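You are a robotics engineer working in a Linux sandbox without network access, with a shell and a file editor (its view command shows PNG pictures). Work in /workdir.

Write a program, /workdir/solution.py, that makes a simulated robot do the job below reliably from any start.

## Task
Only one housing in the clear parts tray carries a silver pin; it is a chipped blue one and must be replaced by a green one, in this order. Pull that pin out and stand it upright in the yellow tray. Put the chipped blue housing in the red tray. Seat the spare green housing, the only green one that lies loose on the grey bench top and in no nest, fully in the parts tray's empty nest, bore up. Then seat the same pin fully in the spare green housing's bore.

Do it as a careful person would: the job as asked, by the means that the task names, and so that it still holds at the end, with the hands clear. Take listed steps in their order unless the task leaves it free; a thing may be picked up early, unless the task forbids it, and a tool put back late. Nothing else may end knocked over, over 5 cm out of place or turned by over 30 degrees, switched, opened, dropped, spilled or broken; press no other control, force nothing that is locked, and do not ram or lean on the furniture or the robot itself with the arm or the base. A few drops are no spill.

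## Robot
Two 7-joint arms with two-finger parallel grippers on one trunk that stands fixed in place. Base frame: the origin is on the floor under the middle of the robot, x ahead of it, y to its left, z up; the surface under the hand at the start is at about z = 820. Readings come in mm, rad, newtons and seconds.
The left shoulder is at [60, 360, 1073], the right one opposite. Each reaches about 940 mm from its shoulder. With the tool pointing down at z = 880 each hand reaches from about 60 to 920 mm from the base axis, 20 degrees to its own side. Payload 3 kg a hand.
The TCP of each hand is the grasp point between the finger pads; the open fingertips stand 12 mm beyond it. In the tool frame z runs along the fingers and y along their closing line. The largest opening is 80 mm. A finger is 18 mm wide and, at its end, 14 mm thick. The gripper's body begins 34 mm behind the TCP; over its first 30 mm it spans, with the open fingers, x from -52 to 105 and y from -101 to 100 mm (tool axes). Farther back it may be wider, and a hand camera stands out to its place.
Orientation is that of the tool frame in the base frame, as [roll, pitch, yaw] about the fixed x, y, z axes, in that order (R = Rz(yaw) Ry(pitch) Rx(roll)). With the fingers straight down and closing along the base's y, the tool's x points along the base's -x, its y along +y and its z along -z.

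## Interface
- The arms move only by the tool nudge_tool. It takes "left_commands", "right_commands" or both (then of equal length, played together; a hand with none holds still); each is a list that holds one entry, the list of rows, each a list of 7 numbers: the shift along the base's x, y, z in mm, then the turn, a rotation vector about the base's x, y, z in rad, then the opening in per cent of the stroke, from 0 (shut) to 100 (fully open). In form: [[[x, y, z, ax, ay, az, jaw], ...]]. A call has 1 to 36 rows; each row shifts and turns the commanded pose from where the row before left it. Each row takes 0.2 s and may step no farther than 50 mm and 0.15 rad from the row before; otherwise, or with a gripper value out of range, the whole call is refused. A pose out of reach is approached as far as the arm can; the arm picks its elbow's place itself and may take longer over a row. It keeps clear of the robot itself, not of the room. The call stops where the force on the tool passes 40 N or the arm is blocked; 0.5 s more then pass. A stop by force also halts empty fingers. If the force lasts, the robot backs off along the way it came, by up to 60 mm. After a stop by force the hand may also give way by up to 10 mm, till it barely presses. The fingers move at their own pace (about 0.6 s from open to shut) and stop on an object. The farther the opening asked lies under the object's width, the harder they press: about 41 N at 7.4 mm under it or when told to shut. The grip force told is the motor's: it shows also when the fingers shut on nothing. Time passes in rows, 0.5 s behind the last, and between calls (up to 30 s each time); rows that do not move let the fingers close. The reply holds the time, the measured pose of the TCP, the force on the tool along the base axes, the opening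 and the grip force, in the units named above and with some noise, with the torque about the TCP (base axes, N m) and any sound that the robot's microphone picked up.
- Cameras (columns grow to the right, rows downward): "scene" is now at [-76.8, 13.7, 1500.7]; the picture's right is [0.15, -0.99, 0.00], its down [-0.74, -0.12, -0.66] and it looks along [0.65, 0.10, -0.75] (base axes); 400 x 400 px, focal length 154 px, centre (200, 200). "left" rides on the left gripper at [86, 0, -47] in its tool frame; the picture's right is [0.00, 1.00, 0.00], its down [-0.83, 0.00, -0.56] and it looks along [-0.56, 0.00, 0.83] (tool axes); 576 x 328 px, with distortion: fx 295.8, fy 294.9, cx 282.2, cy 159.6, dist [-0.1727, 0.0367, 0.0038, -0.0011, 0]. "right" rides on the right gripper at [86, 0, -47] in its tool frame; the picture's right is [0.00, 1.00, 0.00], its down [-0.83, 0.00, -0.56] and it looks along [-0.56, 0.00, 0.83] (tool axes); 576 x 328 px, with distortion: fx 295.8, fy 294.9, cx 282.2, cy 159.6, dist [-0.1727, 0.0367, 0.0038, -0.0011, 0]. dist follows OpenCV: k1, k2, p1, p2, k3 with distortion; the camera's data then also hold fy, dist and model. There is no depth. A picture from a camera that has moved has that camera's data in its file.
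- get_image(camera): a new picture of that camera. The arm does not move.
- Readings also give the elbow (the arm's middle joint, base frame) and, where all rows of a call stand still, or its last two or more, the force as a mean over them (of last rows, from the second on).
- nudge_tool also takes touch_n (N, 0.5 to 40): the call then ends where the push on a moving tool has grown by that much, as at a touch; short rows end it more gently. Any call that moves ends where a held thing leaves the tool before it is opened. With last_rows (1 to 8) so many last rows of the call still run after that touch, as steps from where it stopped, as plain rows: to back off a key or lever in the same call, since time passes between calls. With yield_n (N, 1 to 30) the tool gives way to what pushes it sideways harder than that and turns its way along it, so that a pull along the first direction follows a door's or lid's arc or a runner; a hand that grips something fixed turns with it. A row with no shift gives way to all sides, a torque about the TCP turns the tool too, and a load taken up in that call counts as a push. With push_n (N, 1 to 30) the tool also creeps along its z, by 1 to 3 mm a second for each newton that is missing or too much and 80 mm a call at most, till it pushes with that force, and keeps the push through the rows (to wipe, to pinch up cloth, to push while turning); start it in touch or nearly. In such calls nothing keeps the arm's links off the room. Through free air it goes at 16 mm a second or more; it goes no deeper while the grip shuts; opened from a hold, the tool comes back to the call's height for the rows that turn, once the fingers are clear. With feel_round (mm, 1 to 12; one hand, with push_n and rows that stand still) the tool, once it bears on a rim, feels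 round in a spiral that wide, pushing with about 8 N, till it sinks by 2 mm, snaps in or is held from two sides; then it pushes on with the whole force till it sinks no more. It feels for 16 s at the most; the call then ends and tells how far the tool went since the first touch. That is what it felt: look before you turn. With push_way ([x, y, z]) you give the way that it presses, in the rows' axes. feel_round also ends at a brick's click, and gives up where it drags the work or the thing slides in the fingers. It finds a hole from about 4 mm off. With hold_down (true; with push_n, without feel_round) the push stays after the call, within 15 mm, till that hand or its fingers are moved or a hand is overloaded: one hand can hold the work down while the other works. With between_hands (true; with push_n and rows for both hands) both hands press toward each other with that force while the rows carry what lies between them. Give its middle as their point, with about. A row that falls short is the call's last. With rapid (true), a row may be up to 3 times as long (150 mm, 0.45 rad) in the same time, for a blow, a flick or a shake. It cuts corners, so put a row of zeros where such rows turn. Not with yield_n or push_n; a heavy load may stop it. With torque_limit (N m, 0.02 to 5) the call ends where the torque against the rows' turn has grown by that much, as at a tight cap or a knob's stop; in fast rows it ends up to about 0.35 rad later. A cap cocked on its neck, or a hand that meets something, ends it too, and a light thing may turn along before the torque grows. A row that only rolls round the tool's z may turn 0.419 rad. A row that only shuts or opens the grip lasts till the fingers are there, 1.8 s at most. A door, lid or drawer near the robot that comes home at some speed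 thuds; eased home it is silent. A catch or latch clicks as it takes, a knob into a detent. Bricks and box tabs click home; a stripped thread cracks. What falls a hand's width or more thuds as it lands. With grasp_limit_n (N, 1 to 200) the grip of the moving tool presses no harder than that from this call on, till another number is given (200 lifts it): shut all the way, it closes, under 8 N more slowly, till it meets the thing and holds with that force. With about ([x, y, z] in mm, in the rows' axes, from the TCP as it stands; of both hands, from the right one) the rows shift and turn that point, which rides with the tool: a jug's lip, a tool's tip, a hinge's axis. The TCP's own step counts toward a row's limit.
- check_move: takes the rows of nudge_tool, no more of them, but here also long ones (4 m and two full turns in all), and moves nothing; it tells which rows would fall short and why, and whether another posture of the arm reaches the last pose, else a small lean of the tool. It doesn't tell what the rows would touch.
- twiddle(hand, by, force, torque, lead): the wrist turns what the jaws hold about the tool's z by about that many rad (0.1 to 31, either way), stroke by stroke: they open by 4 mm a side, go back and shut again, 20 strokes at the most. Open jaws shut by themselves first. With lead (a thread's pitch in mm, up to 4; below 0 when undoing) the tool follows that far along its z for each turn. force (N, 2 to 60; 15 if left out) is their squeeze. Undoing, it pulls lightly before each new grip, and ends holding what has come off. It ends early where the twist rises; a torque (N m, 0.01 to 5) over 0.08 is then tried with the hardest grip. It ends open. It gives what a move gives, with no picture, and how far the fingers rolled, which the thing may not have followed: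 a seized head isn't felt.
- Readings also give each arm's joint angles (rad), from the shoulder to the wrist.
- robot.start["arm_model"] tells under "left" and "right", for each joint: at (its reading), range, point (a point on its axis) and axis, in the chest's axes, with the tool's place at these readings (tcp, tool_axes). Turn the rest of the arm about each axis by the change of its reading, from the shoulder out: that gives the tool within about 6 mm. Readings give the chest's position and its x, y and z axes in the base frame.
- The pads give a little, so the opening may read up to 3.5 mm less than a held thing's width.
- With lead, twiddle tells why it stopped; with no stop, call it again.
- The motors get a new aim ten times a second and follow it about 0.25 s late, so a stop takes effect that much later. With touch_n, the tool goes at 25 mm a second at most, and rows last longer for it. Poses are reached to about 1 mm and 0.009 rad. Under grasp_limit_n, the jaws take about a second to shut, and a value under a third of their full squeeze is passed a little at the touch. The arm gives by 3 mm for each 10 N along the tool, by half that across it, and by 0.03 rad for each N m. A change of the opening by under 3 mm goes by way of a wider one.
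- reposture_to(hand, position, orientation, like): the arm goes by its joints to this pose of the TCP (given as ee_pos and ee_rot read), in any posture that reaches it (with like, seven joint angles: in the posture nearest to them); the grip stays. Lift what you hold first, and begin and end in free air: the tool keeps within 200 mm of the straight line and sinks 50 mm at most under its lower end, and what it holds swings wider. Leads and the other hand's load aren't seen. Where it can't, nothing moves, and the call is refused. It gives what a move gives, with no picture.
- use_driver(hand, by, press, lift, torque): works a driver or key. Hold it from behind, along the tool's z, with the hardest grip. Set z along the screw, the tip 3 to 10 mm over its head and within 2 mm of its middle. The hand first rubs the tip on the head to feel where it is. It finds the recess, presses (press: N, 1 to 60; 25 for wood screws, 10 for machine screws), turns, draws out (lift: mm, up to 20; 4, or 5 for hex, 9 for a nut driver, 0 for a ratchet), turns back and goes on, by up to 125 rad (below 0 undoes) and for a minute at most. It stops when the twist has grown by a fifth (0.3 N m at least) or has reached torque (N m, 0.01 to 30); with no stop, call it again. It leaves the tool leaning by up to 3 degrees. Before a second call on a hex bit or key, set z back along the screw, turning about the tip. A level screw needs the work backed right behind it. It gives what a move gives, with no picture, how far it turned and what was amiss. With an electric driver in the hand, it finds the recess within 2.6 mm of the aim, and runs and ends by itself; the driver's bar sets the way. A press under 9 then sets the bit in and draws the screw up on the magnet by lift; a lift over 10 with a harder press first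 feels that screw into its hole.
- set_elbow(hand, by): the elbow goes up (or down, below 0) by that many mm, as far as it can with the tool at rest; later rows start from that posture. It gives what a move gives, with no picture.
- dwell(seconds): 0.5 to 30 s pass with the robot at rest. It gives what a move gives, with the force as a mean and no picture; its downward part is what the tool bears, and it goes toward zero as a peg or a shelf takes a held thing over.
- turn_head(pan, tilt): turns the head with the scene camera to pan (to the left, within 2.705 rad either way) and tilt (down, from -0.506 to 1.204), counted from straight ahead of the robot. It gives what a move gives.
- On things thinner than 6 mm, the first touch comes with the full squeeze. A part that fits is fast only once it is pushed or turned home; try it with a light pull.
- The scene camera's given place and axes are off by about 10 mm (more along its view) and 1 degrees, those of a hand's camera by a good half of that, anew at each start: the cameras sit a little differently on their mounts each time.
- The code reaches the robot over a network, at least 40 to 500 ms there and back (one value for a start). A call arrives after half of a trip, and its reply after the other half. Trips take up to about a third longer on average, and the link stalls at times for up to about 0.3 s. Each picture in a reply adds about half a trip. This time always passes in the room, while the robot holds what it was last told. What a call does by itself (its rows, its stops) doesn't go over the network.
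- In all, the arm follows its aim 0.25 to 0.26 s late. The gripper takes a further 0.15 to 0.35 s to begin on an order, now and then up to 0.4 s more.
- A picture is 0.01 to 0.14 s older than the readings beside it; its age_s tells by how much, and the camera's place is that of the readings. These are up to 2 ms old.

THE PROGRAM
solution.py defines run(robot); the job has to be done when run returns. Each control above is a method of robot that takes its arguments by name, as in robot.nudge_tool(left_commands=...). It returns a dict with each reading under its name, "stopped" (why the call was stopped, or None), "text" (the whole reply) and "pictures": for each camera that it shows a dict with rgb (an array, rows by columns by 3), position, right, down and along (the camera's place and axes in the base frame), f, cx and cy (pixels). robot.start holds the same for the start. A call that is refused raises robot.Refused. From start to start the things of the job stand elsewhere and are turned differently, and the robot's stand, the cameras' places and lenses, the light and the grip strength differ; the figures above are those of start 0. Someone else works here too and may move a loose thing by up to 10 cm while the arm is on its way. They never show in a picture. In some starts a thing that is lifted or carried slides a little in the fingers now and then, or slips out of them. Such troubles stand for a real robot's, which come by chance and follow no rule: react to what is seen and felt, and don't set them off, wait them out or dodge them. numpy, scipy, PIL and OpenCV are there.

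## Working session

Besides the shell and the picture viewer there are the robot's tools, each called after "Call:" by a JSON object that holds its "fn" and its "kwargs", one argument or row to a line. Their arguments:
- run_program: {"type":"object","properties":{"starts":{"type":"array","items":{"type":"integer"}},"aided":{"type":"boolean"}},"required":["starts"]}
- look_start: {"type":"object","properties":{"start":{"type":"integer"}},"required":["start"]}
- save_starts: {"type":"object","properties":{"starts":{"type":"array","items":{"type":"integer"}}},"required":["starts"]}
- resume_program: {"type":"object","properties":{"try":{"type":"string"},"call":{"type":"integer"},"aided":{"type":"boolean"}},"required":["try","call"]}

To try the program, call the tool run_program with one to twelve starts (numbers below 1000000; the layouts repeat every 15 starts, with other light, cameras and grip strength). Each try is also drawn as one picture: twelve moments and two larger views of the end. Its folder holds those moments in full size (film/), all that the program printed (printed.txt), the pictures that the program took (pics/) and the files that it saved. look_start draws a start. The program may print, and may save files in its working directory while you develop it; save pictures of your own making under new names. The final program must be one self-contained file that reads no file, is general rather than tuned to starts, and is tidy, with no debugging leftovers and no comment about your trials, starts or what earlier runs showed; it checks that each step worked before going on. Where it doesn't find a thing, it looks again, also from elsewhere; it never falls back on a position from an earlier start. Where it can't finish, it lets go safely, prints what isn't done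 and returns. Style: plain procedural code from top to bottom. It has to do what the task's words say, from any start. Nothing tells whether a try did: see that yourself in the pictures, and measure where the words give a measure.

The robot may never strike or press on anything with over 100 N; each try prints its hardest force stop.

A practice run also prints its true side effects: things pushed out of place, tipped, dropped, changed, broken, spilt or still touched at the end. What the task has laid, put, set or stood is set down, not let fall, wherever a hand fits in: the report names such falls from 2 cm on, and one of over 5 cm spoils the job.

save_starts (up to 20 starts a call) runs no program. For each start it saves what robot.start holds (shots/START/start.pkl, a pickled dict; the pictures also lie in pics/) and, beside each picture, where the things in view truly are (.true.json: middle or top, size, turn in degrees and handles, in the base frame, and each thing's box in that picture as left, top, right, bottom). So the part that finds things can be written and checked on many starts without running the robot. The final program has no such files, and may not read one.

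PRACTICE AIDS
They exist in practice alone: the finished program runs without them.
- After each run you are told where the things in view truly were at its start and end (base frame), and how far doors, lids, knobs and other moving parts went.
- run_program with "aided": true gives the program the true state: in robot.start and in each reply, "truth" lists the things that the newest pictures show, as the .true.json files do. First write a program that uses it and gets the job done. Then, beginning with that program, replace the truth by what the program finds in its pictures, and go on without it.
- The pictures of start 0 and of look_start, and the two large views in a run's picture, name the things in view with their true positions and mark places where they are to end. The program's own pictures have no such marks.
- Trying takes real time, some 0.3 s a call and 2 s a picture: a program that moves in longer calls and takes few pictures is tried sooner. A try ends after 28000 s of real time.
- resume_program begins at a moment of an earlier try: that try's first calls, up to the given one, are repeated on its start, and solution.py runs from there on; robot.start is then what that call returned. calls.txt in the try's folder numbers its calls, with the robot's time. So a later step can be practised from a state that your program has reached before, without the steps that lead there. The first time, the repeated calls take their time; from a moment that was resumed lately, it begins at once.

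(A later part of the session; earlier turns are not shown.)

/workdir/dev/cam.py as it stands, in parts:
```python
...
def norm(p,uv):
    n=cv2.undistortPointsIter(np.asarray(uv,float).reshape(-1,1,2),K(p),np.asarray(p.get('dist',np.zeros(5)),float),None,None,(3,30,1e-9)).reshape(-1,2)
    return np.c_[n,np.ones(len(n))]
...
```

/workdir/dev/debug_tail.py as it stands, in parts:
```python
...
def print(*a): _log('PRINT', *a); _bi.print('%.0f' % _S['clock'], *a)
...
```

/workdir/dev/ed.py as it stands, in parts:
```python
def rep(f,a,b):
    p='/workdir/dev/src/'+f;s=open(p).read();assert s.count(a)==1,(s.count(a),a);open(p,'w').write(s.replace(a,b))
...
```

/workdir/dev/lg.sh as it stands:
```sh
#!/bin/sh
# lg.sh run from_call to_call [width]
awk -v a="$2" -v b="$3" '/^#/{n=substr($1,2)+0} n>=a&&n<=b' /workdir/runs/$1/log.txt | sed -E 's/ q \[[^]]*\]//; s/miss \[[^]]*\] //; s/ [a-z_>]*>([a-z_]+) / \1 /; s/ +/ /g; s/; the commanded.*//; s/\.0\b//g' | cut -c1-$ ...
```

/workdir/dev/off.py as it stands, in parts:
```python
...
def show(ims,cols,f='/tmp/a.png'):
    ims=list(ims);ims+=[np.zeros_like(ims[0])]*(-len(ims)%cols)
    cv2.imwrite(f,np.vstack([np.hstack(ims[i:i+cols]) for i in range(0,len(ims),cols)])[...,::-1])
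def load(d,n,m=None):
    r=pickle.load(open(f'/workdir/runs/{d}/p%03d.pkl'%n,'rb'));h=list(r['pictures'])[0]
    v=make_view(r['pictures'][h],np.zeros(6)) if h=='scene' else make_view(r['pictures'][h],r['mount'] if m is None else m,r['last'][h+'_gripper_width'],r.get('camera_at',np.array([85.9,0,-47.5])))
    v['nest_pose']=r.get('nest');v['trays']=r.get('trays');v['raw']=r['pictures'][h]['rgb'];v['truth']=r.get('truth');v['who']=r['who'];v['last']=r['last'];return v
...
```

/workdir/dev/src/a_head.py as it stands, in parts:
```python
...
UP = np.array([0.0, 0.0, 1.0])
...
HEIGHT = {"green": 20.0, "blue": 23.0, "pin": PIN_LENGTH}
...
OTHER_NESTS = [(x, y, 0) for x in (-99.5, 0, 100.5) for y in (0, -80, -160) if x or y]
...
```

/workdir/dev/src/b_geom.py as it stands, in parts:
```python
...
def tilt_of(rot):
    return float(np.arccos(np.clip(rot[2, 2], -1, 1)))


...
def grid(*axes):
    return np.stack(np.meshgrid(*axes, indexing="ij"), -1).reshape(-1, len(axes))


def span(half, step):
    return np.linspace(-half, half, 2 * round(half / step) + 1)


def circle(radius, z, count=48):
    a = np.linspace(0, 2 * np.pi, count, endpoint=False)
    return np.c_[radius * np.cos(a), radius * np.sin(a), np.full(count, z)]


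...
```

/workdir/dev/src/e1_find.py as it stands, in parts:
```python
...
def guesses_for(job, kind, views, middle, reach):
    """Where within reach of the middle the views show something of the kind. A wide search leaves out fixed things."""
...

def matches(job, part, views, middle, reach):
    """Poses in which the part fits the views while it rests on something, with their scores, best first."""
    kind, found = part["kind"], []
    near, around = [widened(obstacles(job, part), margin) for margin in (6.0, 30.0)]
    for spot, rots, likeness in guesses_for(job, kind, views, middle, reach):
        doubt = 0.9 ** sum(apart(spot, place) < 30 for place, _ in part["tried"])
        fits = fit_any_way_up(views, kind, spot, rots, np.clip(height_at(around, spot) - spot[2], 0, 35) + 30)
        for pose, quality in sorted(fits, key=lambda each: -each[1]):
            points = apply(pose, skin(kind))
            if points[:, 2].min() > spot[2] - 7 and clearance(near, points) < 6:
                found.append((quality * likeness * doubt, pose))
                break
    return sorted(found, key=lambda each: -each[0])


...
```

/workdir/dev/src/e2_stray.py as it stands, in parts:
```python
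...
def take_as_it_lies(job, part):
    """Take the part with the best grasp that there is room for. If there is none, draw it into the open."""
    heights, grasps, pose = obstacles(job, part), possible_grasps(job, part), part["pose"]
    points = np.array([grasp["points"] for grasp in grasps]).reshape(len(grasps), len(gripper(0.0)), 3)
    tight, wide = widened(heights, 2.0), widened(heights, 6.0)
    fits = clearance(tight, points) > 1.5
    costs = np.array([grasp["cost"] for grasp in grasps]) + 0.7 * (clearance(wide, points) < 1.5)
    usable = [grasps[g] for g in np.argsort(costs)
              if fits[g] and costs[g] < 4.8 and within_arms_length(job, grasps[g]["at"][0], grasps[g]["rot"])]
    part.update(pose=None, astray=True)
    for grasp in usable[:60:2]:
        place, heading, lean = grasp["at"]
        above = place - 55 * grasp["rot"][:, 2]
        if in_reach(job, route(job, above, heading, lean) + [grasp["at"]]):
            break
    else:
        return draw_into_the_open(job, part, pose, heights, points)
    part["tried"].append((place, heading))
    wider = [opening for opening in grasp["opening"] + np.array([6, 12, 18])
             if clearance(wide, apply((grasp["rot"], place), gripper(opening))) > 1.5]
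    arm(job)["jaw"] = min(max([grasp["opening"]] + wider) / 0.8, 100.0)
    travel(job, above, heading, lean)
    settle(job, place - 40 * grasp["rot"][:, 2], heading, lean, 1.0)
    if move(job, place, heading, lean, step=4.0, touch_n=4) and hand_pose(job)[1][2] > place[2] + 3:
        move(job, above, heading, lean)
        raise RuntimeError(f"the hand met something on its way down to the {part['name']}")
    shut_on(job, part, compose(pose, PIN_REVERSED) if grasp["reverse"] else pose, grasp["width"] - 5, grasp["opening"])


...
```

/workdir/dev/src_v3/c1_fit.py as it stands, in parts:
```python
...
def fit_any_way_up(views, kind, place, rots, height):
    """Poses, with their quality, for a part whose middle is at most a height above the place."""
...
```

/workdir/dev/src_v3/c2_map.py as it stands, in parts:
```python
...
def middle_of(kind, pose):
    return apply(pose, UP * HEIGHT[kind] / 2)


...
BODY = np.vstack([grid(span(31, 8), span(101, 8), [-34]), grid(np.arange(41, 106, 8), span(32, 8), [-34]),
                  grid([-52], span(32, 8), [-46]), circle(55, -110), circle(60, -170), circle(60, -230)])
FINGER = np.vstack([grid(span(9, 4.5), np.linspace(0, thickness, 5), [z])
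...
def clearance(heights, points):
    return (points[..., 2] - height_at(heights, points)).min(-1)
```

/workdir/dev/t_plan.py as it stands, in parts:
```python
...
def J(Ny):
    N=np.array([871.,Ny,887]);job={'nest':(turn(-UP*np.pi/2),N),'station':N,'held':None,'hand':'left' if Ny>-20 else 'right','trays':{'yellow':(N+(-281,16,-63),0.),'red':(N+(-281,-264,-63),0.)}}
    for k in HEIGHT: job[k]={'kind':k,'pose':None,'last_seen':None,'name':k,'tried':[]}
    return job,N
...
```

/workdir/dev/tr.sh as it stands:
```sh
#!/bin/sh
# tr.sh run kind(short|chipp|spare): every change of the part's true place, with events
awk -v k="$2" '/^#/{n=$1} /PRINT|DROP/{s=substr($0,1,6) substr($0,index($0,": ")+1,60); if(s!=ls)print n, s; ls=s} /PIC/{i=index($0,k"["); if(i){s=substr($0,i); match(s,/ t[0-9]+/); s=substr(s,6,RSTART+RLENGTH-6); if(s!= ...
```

Call:
{"fn": "run_program", "kwargs": {
  "starts": [61,62,63,64,65,66],
  "aided": true
}}

```text
start 61: the program ran to its end; ended at 430 s after 243 calls; force stops 0; side effects: none; picture: runs/023_start61/film.png
truly, at the start (base frame, mm): short aluminium pin middle [871.0, 79.0, 911.0], turned -90.0 degrees; hold tray top [590.0, 95.0, 822.0], turned -90.0 degrees; chipped bearing housing middle [871.0, 79.0, 898.0], turned -90.0 degrees; reject tray middle [590.0, -185.0, 837.0], turned -90.0 degrees; spare bearing housing middle [350.0, 176.0, 830.0], turned -42.0 degrees; middle left green nest top [871.0, 79.0, 887.0], turned -90.0 degrees; bore top [350.0, 176.0, 820.0], turned -22.0 degrees; recipe dial middle [555.0, 267.0, 880.0], turned to -45.0 degrees (shut -45.0, open 45.0); inspect button middle [555.0, 212.0, 880.0], slid to -0.0 (shut 0.0, open 4.0); beacon switch middle [555.0,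 322.0, 880.0], turned to 90.0 degrees (shut 0.0, open 90.0); camera switch middle [555.0, 375.0, 880.0], turned to 90.0 degrees (shut 0.0, open 90.0); aluminium pin middle [533.0, -299.0, 853.0], turned -90.0 degrees; aluminium pin middle [637.0, -299.0, 853.0], turned -90.0 degrees; aluminium pin middle [585.0, -351.0, 853.0], turned -90.0 degrees; pin block middle [585.0, -325.0, 832.0], turned 0.0 degrees; hold tray middle [590.0, 95.0, 837.0], turned -90.0 degrees
truly, at the end (base frame, mm): short aluminium pin middle [870.0, 78.0, 911.0], turned -90.0 degrees; hold tray top [590.0, 95.0, 822.0], turned -90.0 degrees; chipped bearing housing middle [590.0, -186.0, 835.0], turned -127.0 degrees; reject tray middle [590.0, -185.0, 837.0], turned -90.0 degrees; spare bearing housing middle [871.0, 79.0, 897.0], turned 90.0 degrees; middle left green nest top [871.0, 79.0, 887.0], turned -90.0 degrees; bore top [871.0, 79.0, 887.0], turned 110.0 degrees; camera data plug middle [540.0, -533.0, 877.0], turned 90.0 degrees; laptop power plug middle [540.0, -447.0, 865.0], turned 90.0 degrees; aluminium pin middle [585.0, -351.0, 853.0], turned -90.0 degrees; aluminium pin middle [533.0, -299.0, 853.0], turned -90.0 degrees; pin block middle [585.0, -325.0, 832.0], turned 0.0 degrees; laptop middle [719.0, -767.0, 973.0], turned -122.0 degrees; aluminium pin middle [637.0, -299.0, 853.0], turned -90.0 degrees
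truly, parts that move: recipe dial turns from -45 (shut) to 45 (open) degrees: -45 at the start, -45 to -45 on the way, -45 at the end; inspect button slides from 0 (shut) to 4 (open) mm: -0 at the start, -0 to -0 on the way, -0 at the end; beacon switch turns from 0 (shut) to 90 (open) degrees: 90 at the start, 90 to 90 on the way, 90 at the end; camera switch turns from 0 (shut) to 90 (open) degrees: 90 at the start, 90 to 90 on the way, 90 at the end
93 putting the chipped housing in the red tray: the chipped housing slipped out of the fingers
211 seating the spare housing in the nest: the spare housing slipped out of the fingers
266 seating the spare housing in the nest: the hand met something on its way down to the spare housing
304 seating the spare housing in the nest: the hand met something on its way down to the spare housing
430 The job is done.

start 62: the program ran to its end; ended at 383 s after 200 calls; force stops 0; side effects: none; picture: runs/023_start62/film.png
truly, at the start (base frame, mm): short aluminium pin middle [871.0, 129.0, 911.0], turned -90.0 degrees; hold tray top [590.0, 145.0, 822.0], turned -90.0 degrees; chipped bearing housing middle [871.0, 129.0, 898.0], turned -90.0 degrees; reject tray middle [590.0, -135.0, 837.0], turned -90.0 degrees; spare bearing housing middle [378.0, 95.0, 830.0], turned -67.0 degrees; middle left green nest top [871.0, 129.0, 887.0], turned -90.0 degrees; bore top [378.0, 95.0, 820.0], turned -47.0 degrees; inspect button middle [555.0, 262.0, 880.0], slid to -0.0 (shut 0.0, open 4.0); recipe dial middle [555.0, 317.0, 880.0], turned to -45.0 degrees (shut -45.0, open 45.0); aluminium pin middle [533.0, -249.0, 853.0], turned -90.0 degrees; bearing housing middle [772.0, -136.0, 898.0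], turned -91.0 degrees; aluminium pin middle [637.0, -249.0, 853.0], turned -90.0 degrees; beacon switch middle [555.0, 372.0, 880.0], turned to 90.0 degrees (shut 0.0, open 90.0); bearing housing middle [772.0, -31.0, 897.0], turned -90.0 degrees; pass tray middle [590.0, 5.0, 837.0], turned -90.0 degrees; bearing housing middle [772.0, -218.0, 898.0], turned -90.0 degrees
truly, at the end (base frame, mm): short aluminium pin middle [873.0, 131.0, 911.0], turned -89.0 degrees; hold tray top [590.0, 145.0, 822.0], turned -90.0 degrees; chipped bearing housing middle [592.0, -136.0, 835.0], turned -140.0 degrees; reject tray middle [590.0, -135.0, 837.0], turned -90.0 degrees; spare bearing housing middle [873.0, 131.0, 897.0], turned -90.0 degrees; middle left green nest top [871.0, 129.0, 887.0], turned -90.0 degrees; bore top [873.0, 131.0, 887.0], turned -70.0 degrees; camera data plug middle [540.0, -483.0, 877.0], turned 90.0 degrees; laptop power plug middle [540.0, -397.0, 865.0], turned 90.0 degrees; recipe dial middle [555.0, 317.0, 880.0], turned to -45.0 degrees (shut -45.0, open 45.0); laptop middle [719.0, -717.0, 973.0], turned -122.0 degrees; inspect button middle [555.0, 262.0, 880.0], slid to -0.0 (shut 0.0, open 4.0); aluminium pin middle [585.0, -301.0, 853.0], turned -90.0 degrees; aluminium pin middle [533.0, -249.0, 853.0], turned -90.0 degrees; pin block middle [585.0, -275.0, 832.0], turned 0.0 degrees
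truly, parts that move: inspect button slides from 0 (shut) to 4 (open) mm: -0 at the start, -0 to -0 on the way, -0 at the end; recipe dial turns from -45 (shut) to 45 (open) degrees: -45 at the start, -45 to -45 on the way, -45 at the end; beacon switch turns from 0 (shut) to 90 (open) degrees: 90 at the start, 90 to 90 on the way, 90 at the end; camera switch turns from 0 (shut) to 90 (open) degrees: 90 at the start, 90 to 90 on the way, 90 at the end
105 putting the chipped housing in the red tray: the chipped housing slipped out of the fingers
214 seating the spare housing in the nest: the spare housing slipped out of the fingers
383 The job is done.

start 63: the program ran to its end; ended at 383 s after 199 calls; force stops 0; side effects: none; picture: runs/023_start63/film.png
truly, at the start (base frame, mm): short aluminium pin middle [871.0, -71.0, 911.0], turned -90.0 degrees; hold tray top [400.0, 3.0, 822.0], turned -164.0 degrees; chipped bearing housing middle [871.0, -71.0, 898.0], turned -90.0 degrees; reject tray middle [590.0, -335.0, 837.0], turned -90.0 degrees; spare bearing housing middle [350.0, -228.0, 830.0], turned -118.0 degrees; middle left green nest top [871.0, -71.0, 887.0], turned -90.0 degrees; bore top [350.0, -228.0, 820.0], turned -98.0 degrees; aluminium pin middle [533.0, -449.0, 853.0], turned -90.0 degrees; recipe dial middle [555.0, 117.0, 880.0], turned to -45.0 degrees (shut -45.0, open 45.0); beacon switch middle [555.0, 172.0, 880.0], turned to 90.0 degrees (shut 0.0, open 90.0); inspect button middle [555.0, 62.0, 880.0], slid to -0.0 (shut 0.0, open 4.0); camera switch middle [555.0, 225.0, 880.0], turned to 90.0 degrees (shut 0.0, open 90.0); aluminium pin middle [585.0, -501.0, 853.0], turned -90.0 degrees;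 aluminium pin middle [637.0, -449.0, 853.0], turned -90.0 degrees; pin block middle [585.0, -475.0, 832.0], turned 0.0 degrees; laptop power plug middle [540.0, -597.0, 865.0], turned 90.0 degrees
truly, at the end (base frame, mm): short aluminium pin middle [870.0, -68.0, 911.0], turned -85.0 degrees; hold tray top [400.0, 3.0, 822.0], turned -164.0 degrees; chipped bearing housing middle [591.0, -334.0, 835.0], turned -121.0 degrees; reject tray middle [590.0, -335.0, 837.0], turned -90.0 degrees; spare bearing housing middle [870.0, -69.0, 897.0], turned 90.0 degrees; middle left green nest top [871.0, -71.0, 887.0], turned -90.0 degrees; bore top [870.0, -69.0, 887.0], turned 110.0 degrees; laptop power plug middle [540.0, -597.0, 865.0], turned 90.0 degrees; aluminium pin middle [533.0, -449.0, 853.0], turned -90.0 degrees; camera data plug middle [540.0, -683.0, 877.0], turned 90.0 degrees; aluminium pin middle [585.0, -501.0, 853.0], turned -90.0 degrees; pin block middle [585.0, -475.0, 832.0], turned 0.0 degrees; aluminium pin middle [637.0, -449.0, 853.0], turned -90.0 degrees; camera switch middle [555.0, 225.0, 880.0], turned to 90.0 degrees (shut 0.0, open 90.0); bearing housing middle [772.0, -498.0, 898.0], turned -90.0 degrees
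truly, parts that move: recipe dial turns from -45 (shut) to 45 (open) degrees: -45 at the start, -45 to -45 on the way, -45 at the end; beacon switch turns from 0 (shut) to 90 (open) degrees: 90 at the start, 90 to 90 on the way, 90 at the end; inspect button slides from 0 (shut) to 4 (open) mm: -0 at the start, -0 to -0 on the way, -0 at the end; camera switch turns from 0 (shut) to 90 (open) degrees: 90 at the start, 90 to 90 on the way, 90 at the end
112 putting the chipped housing in the red tray: the chipped housing slipped out of the fingers
268 seating the spare housing in the nest: harness: did not drop
383 The job is done.

start 64: the program ran to its end; ended at 376 s after 215 calls; force stops 0; side effects: none; picture: runs/023_start64/film.png
truly, at the start (base frame, mm): short aluminium pin middle [871.0, 129.0, 911.0], turned -90.0 degrees; hold tray top [590.0, 145.0, 822.0], turned -90.0 degrees; chipped bearing housing middle [871.0, 129.0, 898.0], turned -90.0 degrees; reject tray middle [590.0, -135.0, 837.0], turned -90.0 degrees; spare bearing housing middle [302.0, -97.0, 830.0], turned -77.0 degrees; middle left green nest top [871.0, 129.0, 887.0], turned -90.0 degrees; bore top [302.0, -97.0, 820.0], turned -57.0 degrees; recipe dial middle [555.0, 317.0, 880.0], turned to -45.0 degrees (shut -45.0, open 45.0); inspect button middle [555.0, 262.0, 880.0], slid to -0.0 (shut 0.0, open 4.0); beacon switch middle [555.0, 372.0, 880.0], turned to 90.0 degrees (shut 0.0, open 90.0); camera switch middle [555.0, 425.0, 880.0], turned to 90.0 degrees (shut 0.0, open 90.0); aluminium pin middle [533.0, -249.0, 853.0], turned -90.0 degrees; aluminium pin middle [637.0, -249.0, 853.0], turned -90.0 degrees; aluminium pin middle [585.0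, -301.0, 853.0], turned -90.0 degrees; pin block middle [585.0, -275.0, 832.0], turned 0.0 degrees; bearing housing middle [772.0, -218.0, 898.0], turned -90.0 degrees
truly, at the end (base frame, mm): short aluminium pin middle [871.0, 129.0, 911.0], turned -89.0 degrees; hold tray top [590.0, 145.0, 822.0], turned -90.0 degrees; chipped bearing housing middle [590.0, -135.0, 835.0], turned -122.0 degrees; reject tray middle [590.0, -135.0, 837.0], turned -90.0 degrees; spare bearing housing middle [871.0, 129.0, 897.0], turned -90.0 degrees; middle left green nest top [871.0, 129.0, 887.0], turned -90.0 degrees; bore top [871.0, 129.0, 887.0], turned -70.0 degrees; camera data plug middle [540.0, -483.0, 877.0], turned 90.0 degrees; camera switch middle [555.0, 425.0, 880.0], turned to 90.0 degrees (shut 0.0, open 90.0); laptop power plug middle [540.0, -397.0, 865.0], turned 90.0 degrees; beacon switch middle [555.0, 372.0, 880.0], turned to 90.0 degrees (shut 0.0, open 90.0); recipe dial middle [555.0, 317.0, 880.0], turned to -45.0 degrees (shut -45.0, open 45.0); laptop middle [719.0, -717.0, 973.0], turned -122.0 degrees; aluminium pin middle [585.0, -301.0, 853.0], turned -90.0 degrees; aluminium pin middle [533.0, -249.0, 853.0], turned -90.0 degrees; pin block middle [585.0, -275.0, 832.0], turned 0.0 degrees
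truly, parts that move: recipe dial turns from -45 (shut) to 45 (open) degrees: -45 at the start, -45 to -45 on the way, -45 at the end; inspect button slides from 0 (shut) to 4 (open) mm: -0 at the start, -0 to -0 on the way, -0 at the end; beacon switch turns from 0 (shut) to 90 (open) degrees: 90 at the start, 90 to 90 on the way, 90 at the end; camera switch turns from 0 (shut) to 90 (open) degrees: 90 at the start, 90 to 90 on the way, 90 at the end
98 putting the chipped housing in the red tray: the chipped housing slipped out of the fingers
201 seating the spare housing in the nest: the spare housing slipped out of the fingers
376 The job is done.

start 65: the program ran to its end; ended at 376 s after 192 calls; force stops 0; side effects: none; picture: runs/023_start65/film.png
truly, at the start (base frame, mm): short aluminium pin middle [871.0, 129.0, 911.0], turned -90.0 degrees; hold tray top [395.0, 208.0, 822.0], turned -44.0 degrees; chipped bearing housing middle [871.0, 129.0, 898.0], turned -90.0 degrees; reject tray middle [590.0, -135.0, 837.0], turned -90.0 degrees; spare bearing housing middle [438.0, -27.0, 830.0], turned 84.0 degrees; middle left green nest top [871.0, 129.0, 887.0], turned -90.0 degrees; bore top [438.0, -27.0, 820.0], turned 104.0 degrees; beacon switch middle [555.0, 372.0, 880.0], turned to 90.0 degrees (shut 0.0, open 90.0); recipe dial middle [555.0, 317.0, 880.0], turned to -45.0 degrees (shut -45.0, open 45.0); camera switch middle [555.0, 425.0, 880.0], turned to 90.0 degrees (shut 0.0, open 90.0); inspect button middle [555.0, 262.0, 880.0], slid to -0.0 (shut 0.0, open 4.0); aluminium pin middle [533.0, -249.0, 853.0], turned -90.0 degrees; aluminium pin middle [585.0, -301.0, 853.0], turned -90.0 degrees; aluminium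 pin middle [637.0, -249.0, 853.0], turned -90.0 degrees; laptop power plug middle [540.0, -397.0, 865.0], turned 90.0 degrees; pin block middle [585.0, -275.0, 832.0], turned 0.0 degrees
truly, at the end (base frame, mm): short aluminium pin middle [396.0, 208.0, 848.0], turned -102.0 degrees; chipped bearing housing middle [590.0, -134.0, 835.0], turned 83.0 degrees; reject tray middle [590.0, -135.0, 837.0], turned -90.0 degrees; spare bearing housing middle [785.0, 133.0, 917.0], turned 86.0 degrees; middle left green nest top [871.0, 129.0, 887.0], turned -90.0 degrees; bore top [785.0, 133.0, 907.0], turned 106.0 degrees; camera data plug middle [540.0, -483.0, 877.0], turned 90.0 degrees; aluminium pin middle [533.0, -249.0, 853.0], turned -90.0 degrees; laptop power plug middle [540.0, -397.0, 865.0], turned 90.0 degrees; pass tray middle [590.0, 5.0, 837.0], turned -90.0 degrees; pin block middle [585.0, -275.0, 832.0], turned 0.0 degrees; aluminium pin middle [585.0, -301.0, 853.0], turned -90.0 degrees; hold tray middle [395.0, 208.0, 837.0], turned -44.0 degrees; laptop middle [719.0, -717.0, 973.0], turned -122.0 degrees; aluminium pin middle [637.0, -249.0, 853.0], turned -90.0 degrees
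truly, parts that move: beacon switch turns from 0 (shut) to 90 (open) degrees: 90 at the start, 90 to 90 on the way, 90 at the end; recipe dial turns from -45 (shut) to 45 (open) degrees: -45 at the start, -45 to -45 on the way, -45 at the end; camera switch turns from 0 (shut) to 90 (open) degrees: 90 at the start, 90 to 90 on the way, 90 at the end; inspect button slides from 0 (shut) to 4 (open) mm: -0 at the start, -0 to -0 on the way, -0 at the end
114 putting the chipped housing in the red tray: the chipped housing slipped out of the fingers
258 seating the spare housing in the nest: the spare housing is no longer where it was
314 seating the spare housing in the nest: the spare housing slipped out of the fingers
CRASH KeyError('harness: give up, the spare housing was not found')

start 66: the program ran to its end; ended at 473 s after 265 calls; force stops 0; side effects: none; picture: runs/023_start66/film.png
truly, at the start (base frame, mm): short aluminium pin middle [871.0, 129.0, 911.0], turned -90.0 degrees; hold tray top [590.0, 145.0, 822.0], turned -90.0 degrees; chipped bearing housing middle [871.0, 129.0, 898.0], turned -90.0 degrees; reject tray middle [616.0, -139.0, 837.0], turned -88.0 degrees; spare bearing housing middle [374.0, 155.0, 830.0], turned -51.0 degrees; middle left green nest top [871.0, 129.0, 887.0], turned -90.0 degrees; bore top [374.0, 155.0, 820.0], turned -31.0 degrees; recipe dial middle [555.0, 317.0, 880.0], turned to -45.0 degrees (shut -45.0, open 45.0); beacon switch middle [555.0, 372.0, 880.0], turned to 90.0 degrees (shut 0.0, open 90.0); inspect button middle [555.0, 262.0, 880.0], slid to -0.0 (shut 0.0, open 4.0); camera switch middle [555.0, 425.0, 880.0], turned to 90.0 degrees (shut 0.0, open 90.0); bearing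 housing middle [772.0, -218.0, 898.0], turned -90.0 degrees; bearing housing middle [772.0, -136.0, 898.0], turned -91.0 degrees; aluminium pin middle [637.0, -249.0, 853.0], turned -90.0 degrees; bearing housing middle [772.0, -298.0, 898.0], turned -90.0 degrees; aluminium pin middle [533.0, -249.0, 853.0], turned -90.0 degrees
truly, at the end (base frame, mm): short aluminium pin middle [871.0, 129.0, 911.0], turned -91.0 degrees; hold tray top [590.0, 145.0, 822.0], turned -90.0 degrees; chipped bearing housing middle [616.0, -138.0, 835.0], turned -130.0 degrees; reject tray middle [616.0, -139.0, 837.0], turned -88.0 degrees; spare bearing housing middle [871.0, 129.0, 897.0], turned 90.0 degrees; middle left green nest top [871.0, 129.0, 887.0], turned -90.0 degrees; bore top [871.0, 129.0, 887.0], turned 110.0 degrees; camera data plug middle [540.0, -483.0, 877.0], turned 90.0 degrees; camera switch middle [555.0, 425.0, 880.0], turned to 90.0 degrees (shut 0.0, open 90.0); laptop power plug middle [540.0, -397.0, 865.0], turned 90.0 degrees; laptop middle [719.0, -717.0, 973.0], turned -122.0 degrees; aluminium pin middle [585.0, -301.0, 853.0], turned -90.0 degrees; aluminium pin middle [533.0, -249.0, 853.0], turned -90.0 degrees; pin block middle [585.0, -275.0, 832.0], turned 0.0 degrees
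truly, parts that move: recipe dial turns from -45 (shut) to 45 (open) degrees: -45 at the start, -45 to -45 on the way, -45 at the end; beacon switch turns from 0 (shut) to 90 (open) degrees: 90 at the start, 90 to 90 on the way, 90 at the end; inspect button slides from 0 (shut) to 4 (open) mm: -0 at the start, -0 to -0 on the way, -0 at the end; camera switch turns from 0 (shut) to 90 (open) degrees: 90 at the start, 90 to 90 on the way, 90 at the end
92 putting the chipped housing in the red tray: the chipped housing slipped out of the fingers
198 seating the spare housing in the nest: the spare housing slipped out of the fingers
240 seating the spare housing in the nest: the hand met something on its way down to the spare housing
473 The job is done.
```

```bash
cd /workdir/dev; ./tr.sh 023_start65 spare; grep -n "matches\|DROP\|PRINT" /workdir/runs/023_start65/log.txt | cut -c1-200 | tail -24; echo; ./tr.sh 023_start61 spare; echo; ./tr.sh 023_start66 spare
```

```text
#4 p1 look_over_bench [438, -27, 830] y84.0 t0
#60 DROP bDROP blue
#64 PRINT  the chipped housing slipped out of the fingers
#131 p41 look_again [382, -26, 830] y72.0 t0
#131 PRINT  the spare housing is no longer where it was
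#155 DROP gDROP green
#159 PRINT  the spare housing slipped out of the fingers
#164 p48 look_down_on [785, 133, 917] y86.0 t0
88:DROP blue
93:PRINT putting the chipped housing in the red tray: the chipped housing slipped out of the fingers
98:        matches blue ['0.88 [698.6  39.3 868.7] t67']
103:        matches blue ['0.81 [698.5  39.3 869.8] t67']
136:        matches blue ['0.77 [ 356.4 -177.9  831.5] t0']
173:        matches green ['0.84 [438.8 -26.7 829.6] t0']
178:        matches green ['0.86 [438.9 -26.5 829.6] t1']
187:PRINT seating the spare housing in the nest: the spare housing is no longer where it was
195:        matches green ['0.79 [382.4 -26.1 829.8] t0']
200:        matches green ['0.78 [382.3 -25.8 830.3] t0']
217:DROP green
222:PRINT seating the spare housing in the nest: the spare housing slipped out of the fingers
230:        matches green []
237:        matches green []
242:        matches green []
247:        matches green []
252:        matches green []
257:        matches green []
262:        matches green []

#4 p1 look_over_bench [350, 176, 830] y-42.0 t0
#54 DROP bDROP blue
#58 PRINT  the chipped housing slipped out of the fingers
#111 DROP gDROP green
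#116 PRINT  the spare housing slipped out of the fingers
#118 p37 look_down_on [649, 75, 834] y90.0 t0
#131 p41 look_down_on [643, 91, 834] y91.0 t0
#140 PRINT  the hand met something on its way down to the spare housing
#182 p55 look_down_on [393, -1, 830] y111.0 t0
#212 p64 let_go [871, 79, 897] y90.0 t0
#243 PRINT PRINT The job is done.

#4 p1 look_over_bench [374, 155, 830] y-51.0 t0
#52 DROP bDROP blue
#56 PRINT  the chipped housing slipped out of the fingers
#108 DROP gDROP green
#112 PRINT  the spare housing slipped out of the fingers
#117 p37 look_down_on [641, 133, 834] y-12.0 t180
#129 PRINT  the hand met something on its way down to the spare housing
#145 p45 look_down_on [646, 148, 834] y-12.0 t180
#164 p49 look_down_on [392, 1, 830] y8.0 t180
#186 p53 look_down_on [402, 7, 842] y123.0 t103
#205 p57 look_down_on [398, 3, 830] y133.0 t0
#233 p66 let_go [870, 129, 897] y90.0 t0
#262 p75 let_go [871, 129, 897] y90.0 t0
#265 PRINT PRINT The job is done.
```

```bash
cd /workdir/dev; cat off.py; cat t_plan.py | head -50
```

```text
import glob,pickle,time,os,sys
import numpy as np
np.set_printoptions(precision=2,suppress=True,linewidth=190)
for _f in sorted(glob.glob('/workdir/dev/src/*.py')): exec(open(_f).read())
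def load_old(d,n,m):
    r=pickle.load(open(glob.glob(f'/workdir/runs/{d}/p??_{n}.pkl')[0],'rb'));h=list(r['pictures'])[0]
    v=make_view(r['pictures'][h],m,r['last'][h+'_gripper_width']);v['raw']=r['pictures'][h]['rgb'];v['truth']=r.get('truth');return v
def tru(v,n):
    t=[t for t in v['truth'] if t['name'].startswith(n)][0]
    c=np.array(t.get('centre',t.get('top')),float)
    if 'foot_top_z' in t:c[2]=t['foot_top_z'][0]
    return c,np.radians(t['yaw']),t.get('tilt')
def draw(v,parts,k=3,box=None):
    im=cv2.resize(v['raw'],None,fx=k,fy=k,interpolation=cv2.INTER_CUBIC);P=[]
    for kind,pose in parts:
        pts,_=outline(v,kind,pose)
        if len(pts)==0:continue
        uv=project(v,apply(pose,pts));P.append(uv)
        for p in uv:cv2.circle(im,tuple(np.round(p*k+(k-1)/2).astype(int)),1,(255,0,0),-1)
    if box:
        c=np.vstack(P).mean(0) if P else np.array([288,164.]);x=int(np.clip(c[0]-box/2,0,576-box))*k;y=int(np.clip(c[1]-box/2,0,328-box))*k;im=im[y:y+box*k,x:x+box*k]
    return im
def show(ims,cols,f='/tmp/a.png'):
    ims=list(ims);ims+=[np.zeros_like(ims[0])]*(-len(ims)%cols)
    cv2.imwrite(f,np.vstack([np.hstack(ims[i:i+cols]) for i in range(0,len(ims),cols)])[...,::-1])
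def load(d,n,m=None):
    r=pickle.load(open(f'/workdir/runs/{d}/p%03d.pkl'%n,'rb'));h=list(r['pictures'])[0]
    v=make_view(r['pictures'][h],np.zeros(6)) if h=='scene' else make_view(r['pictures'][h],r['mount'] if m is None else m,r['last'][h+'_gripper_width'],r.get('camera_at',np.array([85.9,0,-47.5])))
    v['nest_pose']=r.get('nest');v['trays']=r.get('trays');v['raw']=r['pictures'][h]['rgb'];v['truth']=r.get('truth');v['who']=r['who'];v['last']=r['last'];return v
def pics(d): return range(1,len(glob.glob(f'/workdir/runs/{d}/p???.pkl'))+1)
import re
def drops(pattern='01[23]_*'):
    out=[]
    for d in sorted(glob.glob('/workdir/runs/'+pattern)):
        d=d.split('/')[-1];L=open(f'/workdir/runs/{d}/log.txt').read().split('\n')
        for k,l in enumerate(L):
            if l.startswith('DROP'):
                kind=l.split()[1];t=eval(l[l.index('['):])[0]
                num=lambda ls:[int(re.search(r'PIC (\d+)',x).group(1)) for x in ls if 'PIC' in x and 'over_bench' not in x]
                out.append((d,kind,t,num(L[:k])[-1:]+num(L[k:])[:2]))
    return out
from off import *
def plan(job,part,label):
    t0=time.time();heights, grasps = obstacles(job, part), possible_grasps(job, part)
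    points = np.array([g["points"] for g in grasps])
    fits, roomy = [clearance(widened(heights, m), points) > 1.5 for m in (2.0, 6.0)]
    costs = np.array([g["cost"] for g in grasps]) + 0.7 * ~roomy
    us=[g for g in np.argsort(costs) if fits[g] and costs[g]<4.8 and within_arms_length(job, grasps[g]["at"][0], grasps[g]["rot"])]
    o='%s use%d'%(label,len(us))
    if us:
        g=grasps[us[0]];pl,h,l=g['at'];pose=compose(part["pose"], PIN_REVERSED) if g["reverse"] else part["pose"]
        part['grasp']=compose(invert((g['rot'],pl)),pose);job["held"]=part;part['width']=g['width'];__import__("off").hand_pose=lambda j:(g["rot"],pl,h,l);job["reply"]={job["hand"]+"_gripper_width":g["width"]}
        l2,depth=resting_lean(job);fs=free_spots(job,l2,depth);spot,h2=fs[0]
        kl=kept_low(job,route(job,spot+UP*85,h,0.)+[(spot+UP*85,h2,0.)])
        o+=' c%.1f h%.0f l%.0f w%.0f at%s -> n%d %s h%.0f l%.0f tilt%.0f zmax %.0f'%(costs[us[0]],np.degrees(h-radial(job,pl)),np.degrees(l),g['width'],apply(invert(pose),pl).round(),len(fs),spot[:2].round(),np.degrees(h2-radial(job,spot)),np.degrees(l2),np.degrees(tilt_of(hand_rot(h2,l2)@part['grasp'][0])),max(k[0][2] for k in kl))
    else:
        try:o+=' drag %s'%way_into_the_open(part,part['pose'],heights,points)
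        except RuntimeError as e:o+=' '+str(e)
    print(o,'%.1fs'%(time.time()-t0))
def J(Ny):
    N=np.array([871.,Ny,887]);job={'nest':(turn(-UP*np.pi/2),N),'station':N,'held':None,'hand':'left' if Ny>-20 else 'right','trays':{'yellow':(N+(-281,16,-63),0.),'red':(N+(-281,-264,-63),0.)}}
    for k in HEIGHT: job[k]={'kind':k,'pose':None,'last_seen':None,'name':k,'tried':[]}
    return job,N
if __name__=='__main__':
  for Ny,kind,off,ang in [(79,'pin',(-500,-100,832.5),(30,90,0)),(179,'pin',(-281,16,836.5),(30,90,0)),(79,'pin',(-281,16-46,836.5),(0,90,0)),(79,'pin',(-281+67,16-46,836.5),(0,90,0)),(-71,'pin',(-281-79,16,836.5),(90,90,0)),
  (79,'pin',(-55,-52,903),(-65,90,0)),(-71,'pin',(-50,-40,903),(90,90,0)),(79,'pin',(-59,70,893),(20,90,0)),(79,"pin",(-173,0,832.5),(90,90,0)),(79,"pin",(-173,110,832.5),(90,90,0)),(129,"pin",(-250,99,832.5),(90,90,0)),(129,"pin",(-120,166,892.5),(90,90,0)),
  (79,'green',(-500,-100,842),(30,103,0)),(79,'green',(-500,-100,842),(-30,103,90)),(-71,'green',(-500,-100,830),(30,180,0)),(179,'green',(-281,-124,834),(30,180,0)),(179,'green',(-281,-124,834),(100,180,0)),(79,'green',(-281+62,16+35,834),(0,0,0)),(79,'blue',(-60,-25,910),(100,23,0))]:
    job,N=J(Ny);rot=attitudes([ang])[0];c=N*(1,1,0)+off;part=job[kind];part['pose']=(rot,c-rot@UP*HEIGHT[kind]/2)
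    plan(job,part,'%d %s %s %s'%(Ny,kind,off,ang[:2]))
```

```bash
cd /workdir/dev; python3 - <<'E'
from off import *
d='023_start65'
print([(n,load(d,n)['who'][-30:]) for n in range(44,52)])
show([cv2.resize(load(d,n)['raw'],None,fx=1.2,fy=1.2) for n in (48,49)],2)
E
```

```text
[(44, 'cate>look_closely>look_down_on'), (45, 'cate>look_closely>look_down_on'), (46, '_nest>take_standing>look_again'), (47, '_nest>take_standing>look_again'), (48, 'cate>locate>leads>look_down_on'), (49, 'cate>locate>leads>look_down_on'), (50, 'aces_to_search>look_over_bench'), (51, 'cate>locate>leads>look_down_on')]
```

View /tmp/a.png

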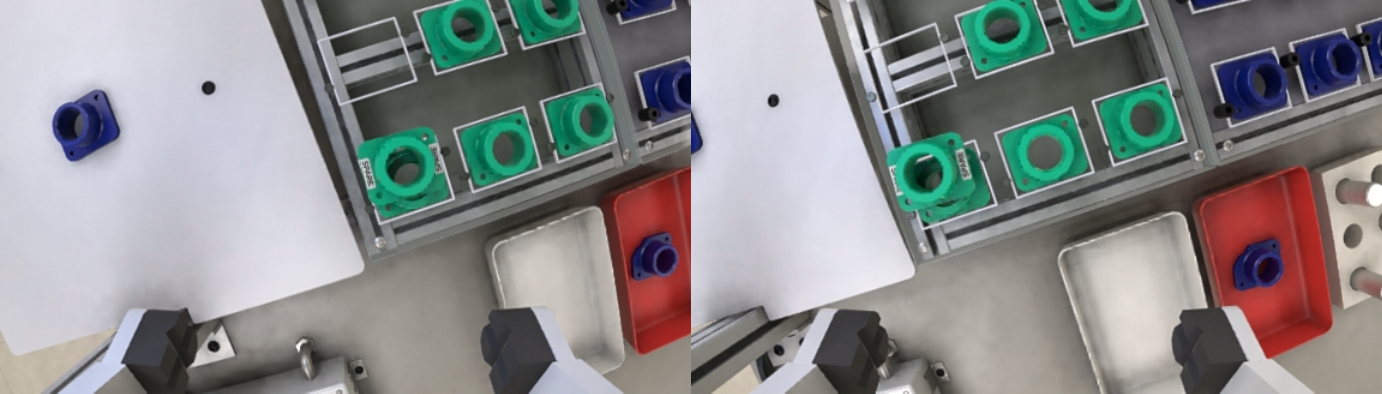

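```bash
cd /workdir/dev; ./lg.sh 023_start61 132 166 190 | grep -v "check_move\|fit yellow\|fit red" | head -44; ./lg.sh 023_start66 120 130 190 | grep -v "check_move\|fit yellow\|fit red"
```

```text
#132 247.8 follow l 9 [582.5 61.7 944.7] h-25.1 l29.1 F [0.1, -0.2, 0.1] w 79.5 
#133 PIC 42 look_down_on short[593, 94, 848] y-121 t0 chipp[590, -186, 835] y-127 t0 spare[643, 91, 834] y91 t0
 matches green ['0.84 [642.4 92.1 833.3] t0']
 grasp_heading 3.025128814469389
#135 261.2 follow l 36 [646.1 89.4 933.8] h173 l29.3 F [0, 0, 1.2] w 52.2 
#136 262.8 follow l 5 [648.4 86.9 888.8] h173 l29.3 F [0, 0, 0.3] w 52.2 
#137 PIC 43 look_again short[593, 94, 848] y-121 t0 chipp[590, -186, 835] y-127 t0 spare[643, 91, 834] y91 t0
 fit green x1 [643.3 90.3 824. ] yaw 91.4 tilt 0 q 0.68 
#138 264 settle l 2 [640.9 91.4 872.1] h173 l28.8 F [-0.5, 0.6, 0.3] w 52.2 
#139 264.7 settle l 1 [642.7 90.5 871.5] h173.6 l28.8 F [-0.2, 0.8, -0.2] w 52.2 
#140 266.1 take_standing l 4 [641.3 91.4 861.2] h173.8 l28.7 F [-0.2, 0.4, -0.5] w 52.2 4 (left hand): TOUCH
PRINT seating the spare housing in the nest: the hand met something on its way down to the spare housing
#141 273.9 follow l 36 [541.4 52.2 987. ] h-26.8 l29.2 F [-0.5, -1.2, -0.1] w 79.4 
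#142 275.8 follow l 7 [ 631.1 147.7 1025.7] h-26.7 l29.2 F [-1, -0.1, 0.6] w 79.4 
#143 PIC 44 look_down_on short[593, 94, 848] y-121 t0 chipp[590, -186, 835] y-127 t0 spare[643, 91, 834] y91 t0
#144 277.9 follow l 7 [ 573.7 37. 1019.7] h-26.3 l29.3 F [-0.1, 0.2, 0] w 79.4 
#145 PIC 45 look_down_on short[593, 94, 848] y-121 t0 chipp[590, -186, 835] y-127 t0 spare[643, 91, 834] y91 t0
 matches green ['0.75 [642.3 91.9 833.5] t0']
#146 284.3 follow l 8 [623.7 140.7 946.1] h-25.4 l28.9 F [0.7, -0.3, 0.5] w 79.4 
#147 PIC 46 look_down_on short[593, 94, 848] y-121 t0 chipp[590, -186, 835] y-127 t0 spare[643, 91, 834] y91 t0
#148 286.8 follow l 9 [579. 61.3 943.1] h-25.3 l28.9 F [-0.5, -0.3, -0.4] w 79.4 
#149 PIC 47 look_down_on short[593, 94, 848] y-121 t0 chipp[590, -186, 835] y-127 t0 spare[643, 91, 834] y91 t0
 matches green ['0.79 [642.4 91.9 833.7] t0']
 grasp_heading 3.0241259948682706
#151 299.1 follow l 36 [649.5 91.7 934.4] h173.1 l29 F [0.7, -0.4, -0.2] w 52.3 
#152 300.7 follow l 5 [651.8 90.4 890.6] h173.3 l29 F [0.1, -0.4, -0.1] w 52.3 
#153 PIC 48 look_again short[593, 94, 848] y-121 t0 chipp[590, -186, 835] y-127 t0 spare[643, 91, 834] y91 t0
 fit green x1 [643.3 90.2 824. ] yaw 91.3 tilt 0 q 0.73 
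#154 301.9 settle l 2 [640.5 89.6 870.5] h173.3 l29 F [0.6, -0.2, 0.5] w 52.3 
#155 302.6 settle l 1 [642.4 90.6 871.5] h173.3 l29 F [0.4, -0.8, 1.1] w 52.3 
#156 304 take_standing l 4 [641. 90.4 860.6] h173.3 l28.9 F [-0.4, 0.2, -0.6] w 52.3 4 (left hand): TOUCH
PRINT seating the spare housing in the nest: the hand met something on its way down to the spare housing
#157 311.8 follow l 36 [541.2 51. 989.3] h-26.7 l29 F [-0.1, 0.2, -1.5] w 79.7 
#158 313.8 follow l 7 [ 630.4 144.1 1027. ] h-26.5 l29 F [0.1, 0.3, -0.3] w 79.7 
#159 PIC 49 look_down_on short[593, 94, 848] y-121 t0 chipp[590, -186, 835] y-127 t0 spare[643, 91, 834] y91 t0
#160 315.9 follow l 7 [ 575.4 37. 1018.6] h-26.5 l28.8 F [0.2, 0.4, -0.4] w 79.7 
#161 PIC 50 look_down_on short[593, 94, 848] y-121 t0 chipp[590, -186, 835] y-127 t0 spare[643, 91, 834] y91 t0
 matches green ['0.67 [642.4 92.1 833.3] t0']
#162 322 follow l 8 [620.3 146.2 948.2] h-25.4 l29.1 F [-0.2, -0.2, -0.4] w 79.7 
#163 PIC 51 look_down_on short[593, 94, 848] y-121 t0 chipp[590, -186, 835] y-127 t0 spare[643, 91, 834] y91 t0
#164 324.6 follow l 9 [585.5 61.2 944.2] h-25.2 l29.1 F [0, -0.1, 1.2] w 79.7 
#165 PIC 52 look_down_on short[593, 94, 848] y-121 t0 chipp[590, -186, 835] y-127 t0 spare[643, 91, 834] y91 t0
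 matches green ['0.68 [642.4 92. 833.7] t0']
#120 219.5 follow l 9 [615.3 191.2 944.5] h-21.5 l28.9 F [-0.9, 0.1, -1.4] w 80 
#121 PIC 39 look_down_on short[589, 147, 848] y-125 t0 chipp[616, -138, 835] y-130 t0 spare[641, 133, 834] y-12 t180
#122 222 follow l 9 [583.6 107. 946.9] h-21.4 l28.9 F [0.2, -0.2, 0.1] w 80 
#123 PIC 40 look_down_on short[589, 147, 848] y-125 t0 chipp[616, -138, 835] y-130 t0 spare[641, 133, 834] y-12 t180
 matches green ['1.00 [642. 132.8 835.5] t179']
#125 235.5 follow l 36 [666.6 128.1 900.3] h168.8 l29.3 F [0.1, -0.3, 0.5] w 56 
#126 236.8 follow l 4 [666.4 128.5 899.6] h168.8 l29.2 F [-0.1, -0.4, 0.5] w 56 
#127 237.8 settle l 2 [660.1 129.3 885.9] h168.8 l29.2 F [0.3, -0.1, 0.6] w 56 
#128 239.4 take_as_it_lies l 11 [654.7 129.1 875.4] h168.8 l28.6 F [0.5, 0.8, 1.2] w 56 5 (left hand): TOUCH
#129 240.2 take_as_it_lies l 1 [667.3 127.7 897.8] h168.3 l29.1 F [0, -0.5, -0.5] w 56 
PRINT seating the spare housing in the nest: the hand met something on its way down to the spare housing
#130 248 follow l 36 [ 594.1 161.6 1010.3] h-22.2 l29.1 F [-0.5, -0.8, 1.2] w 80.1 
```

```bash
cd /workdir/dev; PYTHONPATH=. python3 - <<'E'
from ed import *
rep('c2_map.py','''                  grid([-52], span(32, 8), [-46]), circle(55, -110), circle(60, -170), circle(60, -230)])''',
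'''                  grid([-52], span(32, 8), [-46, -58, -70, -82, -94]),
                  circle(55, -110), circle(60, -170), circle(60, -230)])''')
rep('e2_stray.py','''    fits = clearance(tight, points) > 1.5
''','''    ways = np.array([grasp["rot"][:, 2] for grasp in grasps]).reshape(-1, 1, 3)
    fits = np.all([clearance(tight, points - back * ways) > 1.5 for back in (0, 10, 20, 35)], 0)
''')
rep('e1_find.py','''def matches(job''','''def in_other_nest(job, place):
    middles = job["nest"][1] + OTHER_NESTS + UP * HEIGHT["green"] / 2
    return np.linalg.norm(middles - place, axis=1).min() < 11


def matches(job''')
rep('e1_find.py','''            if points[:, 2].min() > spot[2] - 7 and clearance(near, points) < 6:
''','''            resting = points[:, 2].min() > spot[2] - 7 and clearance(near, points) < 6
            if resting and not in_other_nest(job, middle_of(kind, pose)):
''')
E
cat ed.py; python3 - <<'E'
from t_plan import *
d='023_start65'
vs=[load(d,n) for n in (48,49)]
job,N=J(129);job['nest']=vs[0]['nest_pose'];job['trays']=vs[0]['trays']
t0=time.time()
for c in ([785,133,890.],[771,129,890.],[800,140,890.],[772,49,890.],[871,49,890.]):
    c=np.array(c)
    g=guesses_for(job,'green',vs,c,24.0)
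    print([x[0] for x in g])
    for spot,rots,l in g:
        print([('%.2f'%q,middle_of('green',p).round(),round(np.degrees(tilt_of(p[0])))) for p,q in fit_any_way_up(vs,'green',spot,rots,46)])
    print(c,[(q,middle_of('green',p),np.degrees(tilt_of(p[0]))) for q,p in matches(job,job['green'],vs,c,24.0)],time.time()-t0)
E
```

```text
def rep(f,a,b):
    p='/workdir/dev/src/'+f;s=open(p).read();assert s.count(a)==1,(s.count(a),a);open(p,'w').write(s.replace(a,b))
def sub(f,a,b,new):
    p='/workdir/dev/src/'+f;s=open(p).read();i=s.index(a);j=s.index(b,i+1) if b else len(s);open(p,'w').write(s[:i]+new+s[j:])
[array([785. , 133. , 890.5])]
[('0.74', array([786., 133., 917.]), 0), ('0.38', array([782., 134., 910.]), 158), ('0.53', array([786., 133., 903.]), 177), ('0.38', array([780., 134., 926.]), 25), ('0.63', array([786., 133., 917.]), 0), ('0.32', array([783., 132., 911.]), 167)]
[785. 133. 890.] [(0.7409540414810181, array([786.26, 133.44, 917.01]), np.float64(0.050100385196782074))] 8.183178663253784
[array([771. , 129. , 890.5])]
[('0.39', array([782., 134., 911.]), 158), ('0.58', array([784., 135., 917.]), 17), ('0.46', array([781., 133., 913.]), 152), ('0.52', array([784., 135., 917.]), 16), ('0.46', array([781., 133., 913.]), 152), ('0.51', array([786., 134., 903.]), 175)]
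[771. 129. 890.] [(0.5760005116462708, array([783.91, 135.1 , 916.85]), np.float64(16.51434014096207))] 19.496241092681885
[array([794. , 140. , 890.5])]
[('0.74', array([786., 133., 917.]), 0), ('0.34', array([782., 134., 911.]), 158), ('0.53', array([786., 133., 903.]), 176), ('0.62', array([786., 133., 917.]), 0), ('0.50', array([781., 133., 913.]), 153), ('0.39', array([783., 134., 915.]), 167)]
[800. 140. 890.] [(0.7425180673599243, array([786.26, 133.44, 917.  ]), np.float64(0.06159986525767841))] 28.720823287963867
[array([772. ,  49. , 890.5])]
[('0.83', array([773.,  49., 897.]), 0), ('0.84', array([773.,  49., 897.]), 0), ('0.84', array([773.,  49., 897.]), 0), ('0.84', array([773.,  49., 897.]), 0), ('0.82', array([773.,  49., 884.]), 178), ('0.84', array([773.,  49., 897.]), 0)]
[772.  49. 890.] [] 37.42742729187012
[array([868. ,  49. , 890.5])]
[('0.96', array([872.,  49., 897.]), 0), ('0.96', array([872.,  49., 897.]), 0), ('0.96', array([872.,  49., 897.]), 0), ('0.96', array([872.,  49., 897.]), 0), ('0.62', array([872.,  50., 883.]), 178), ('0.54', array([872.,  49., 884.]), 179)]
[871.  49. 890.] [] 46.23159384727478
```

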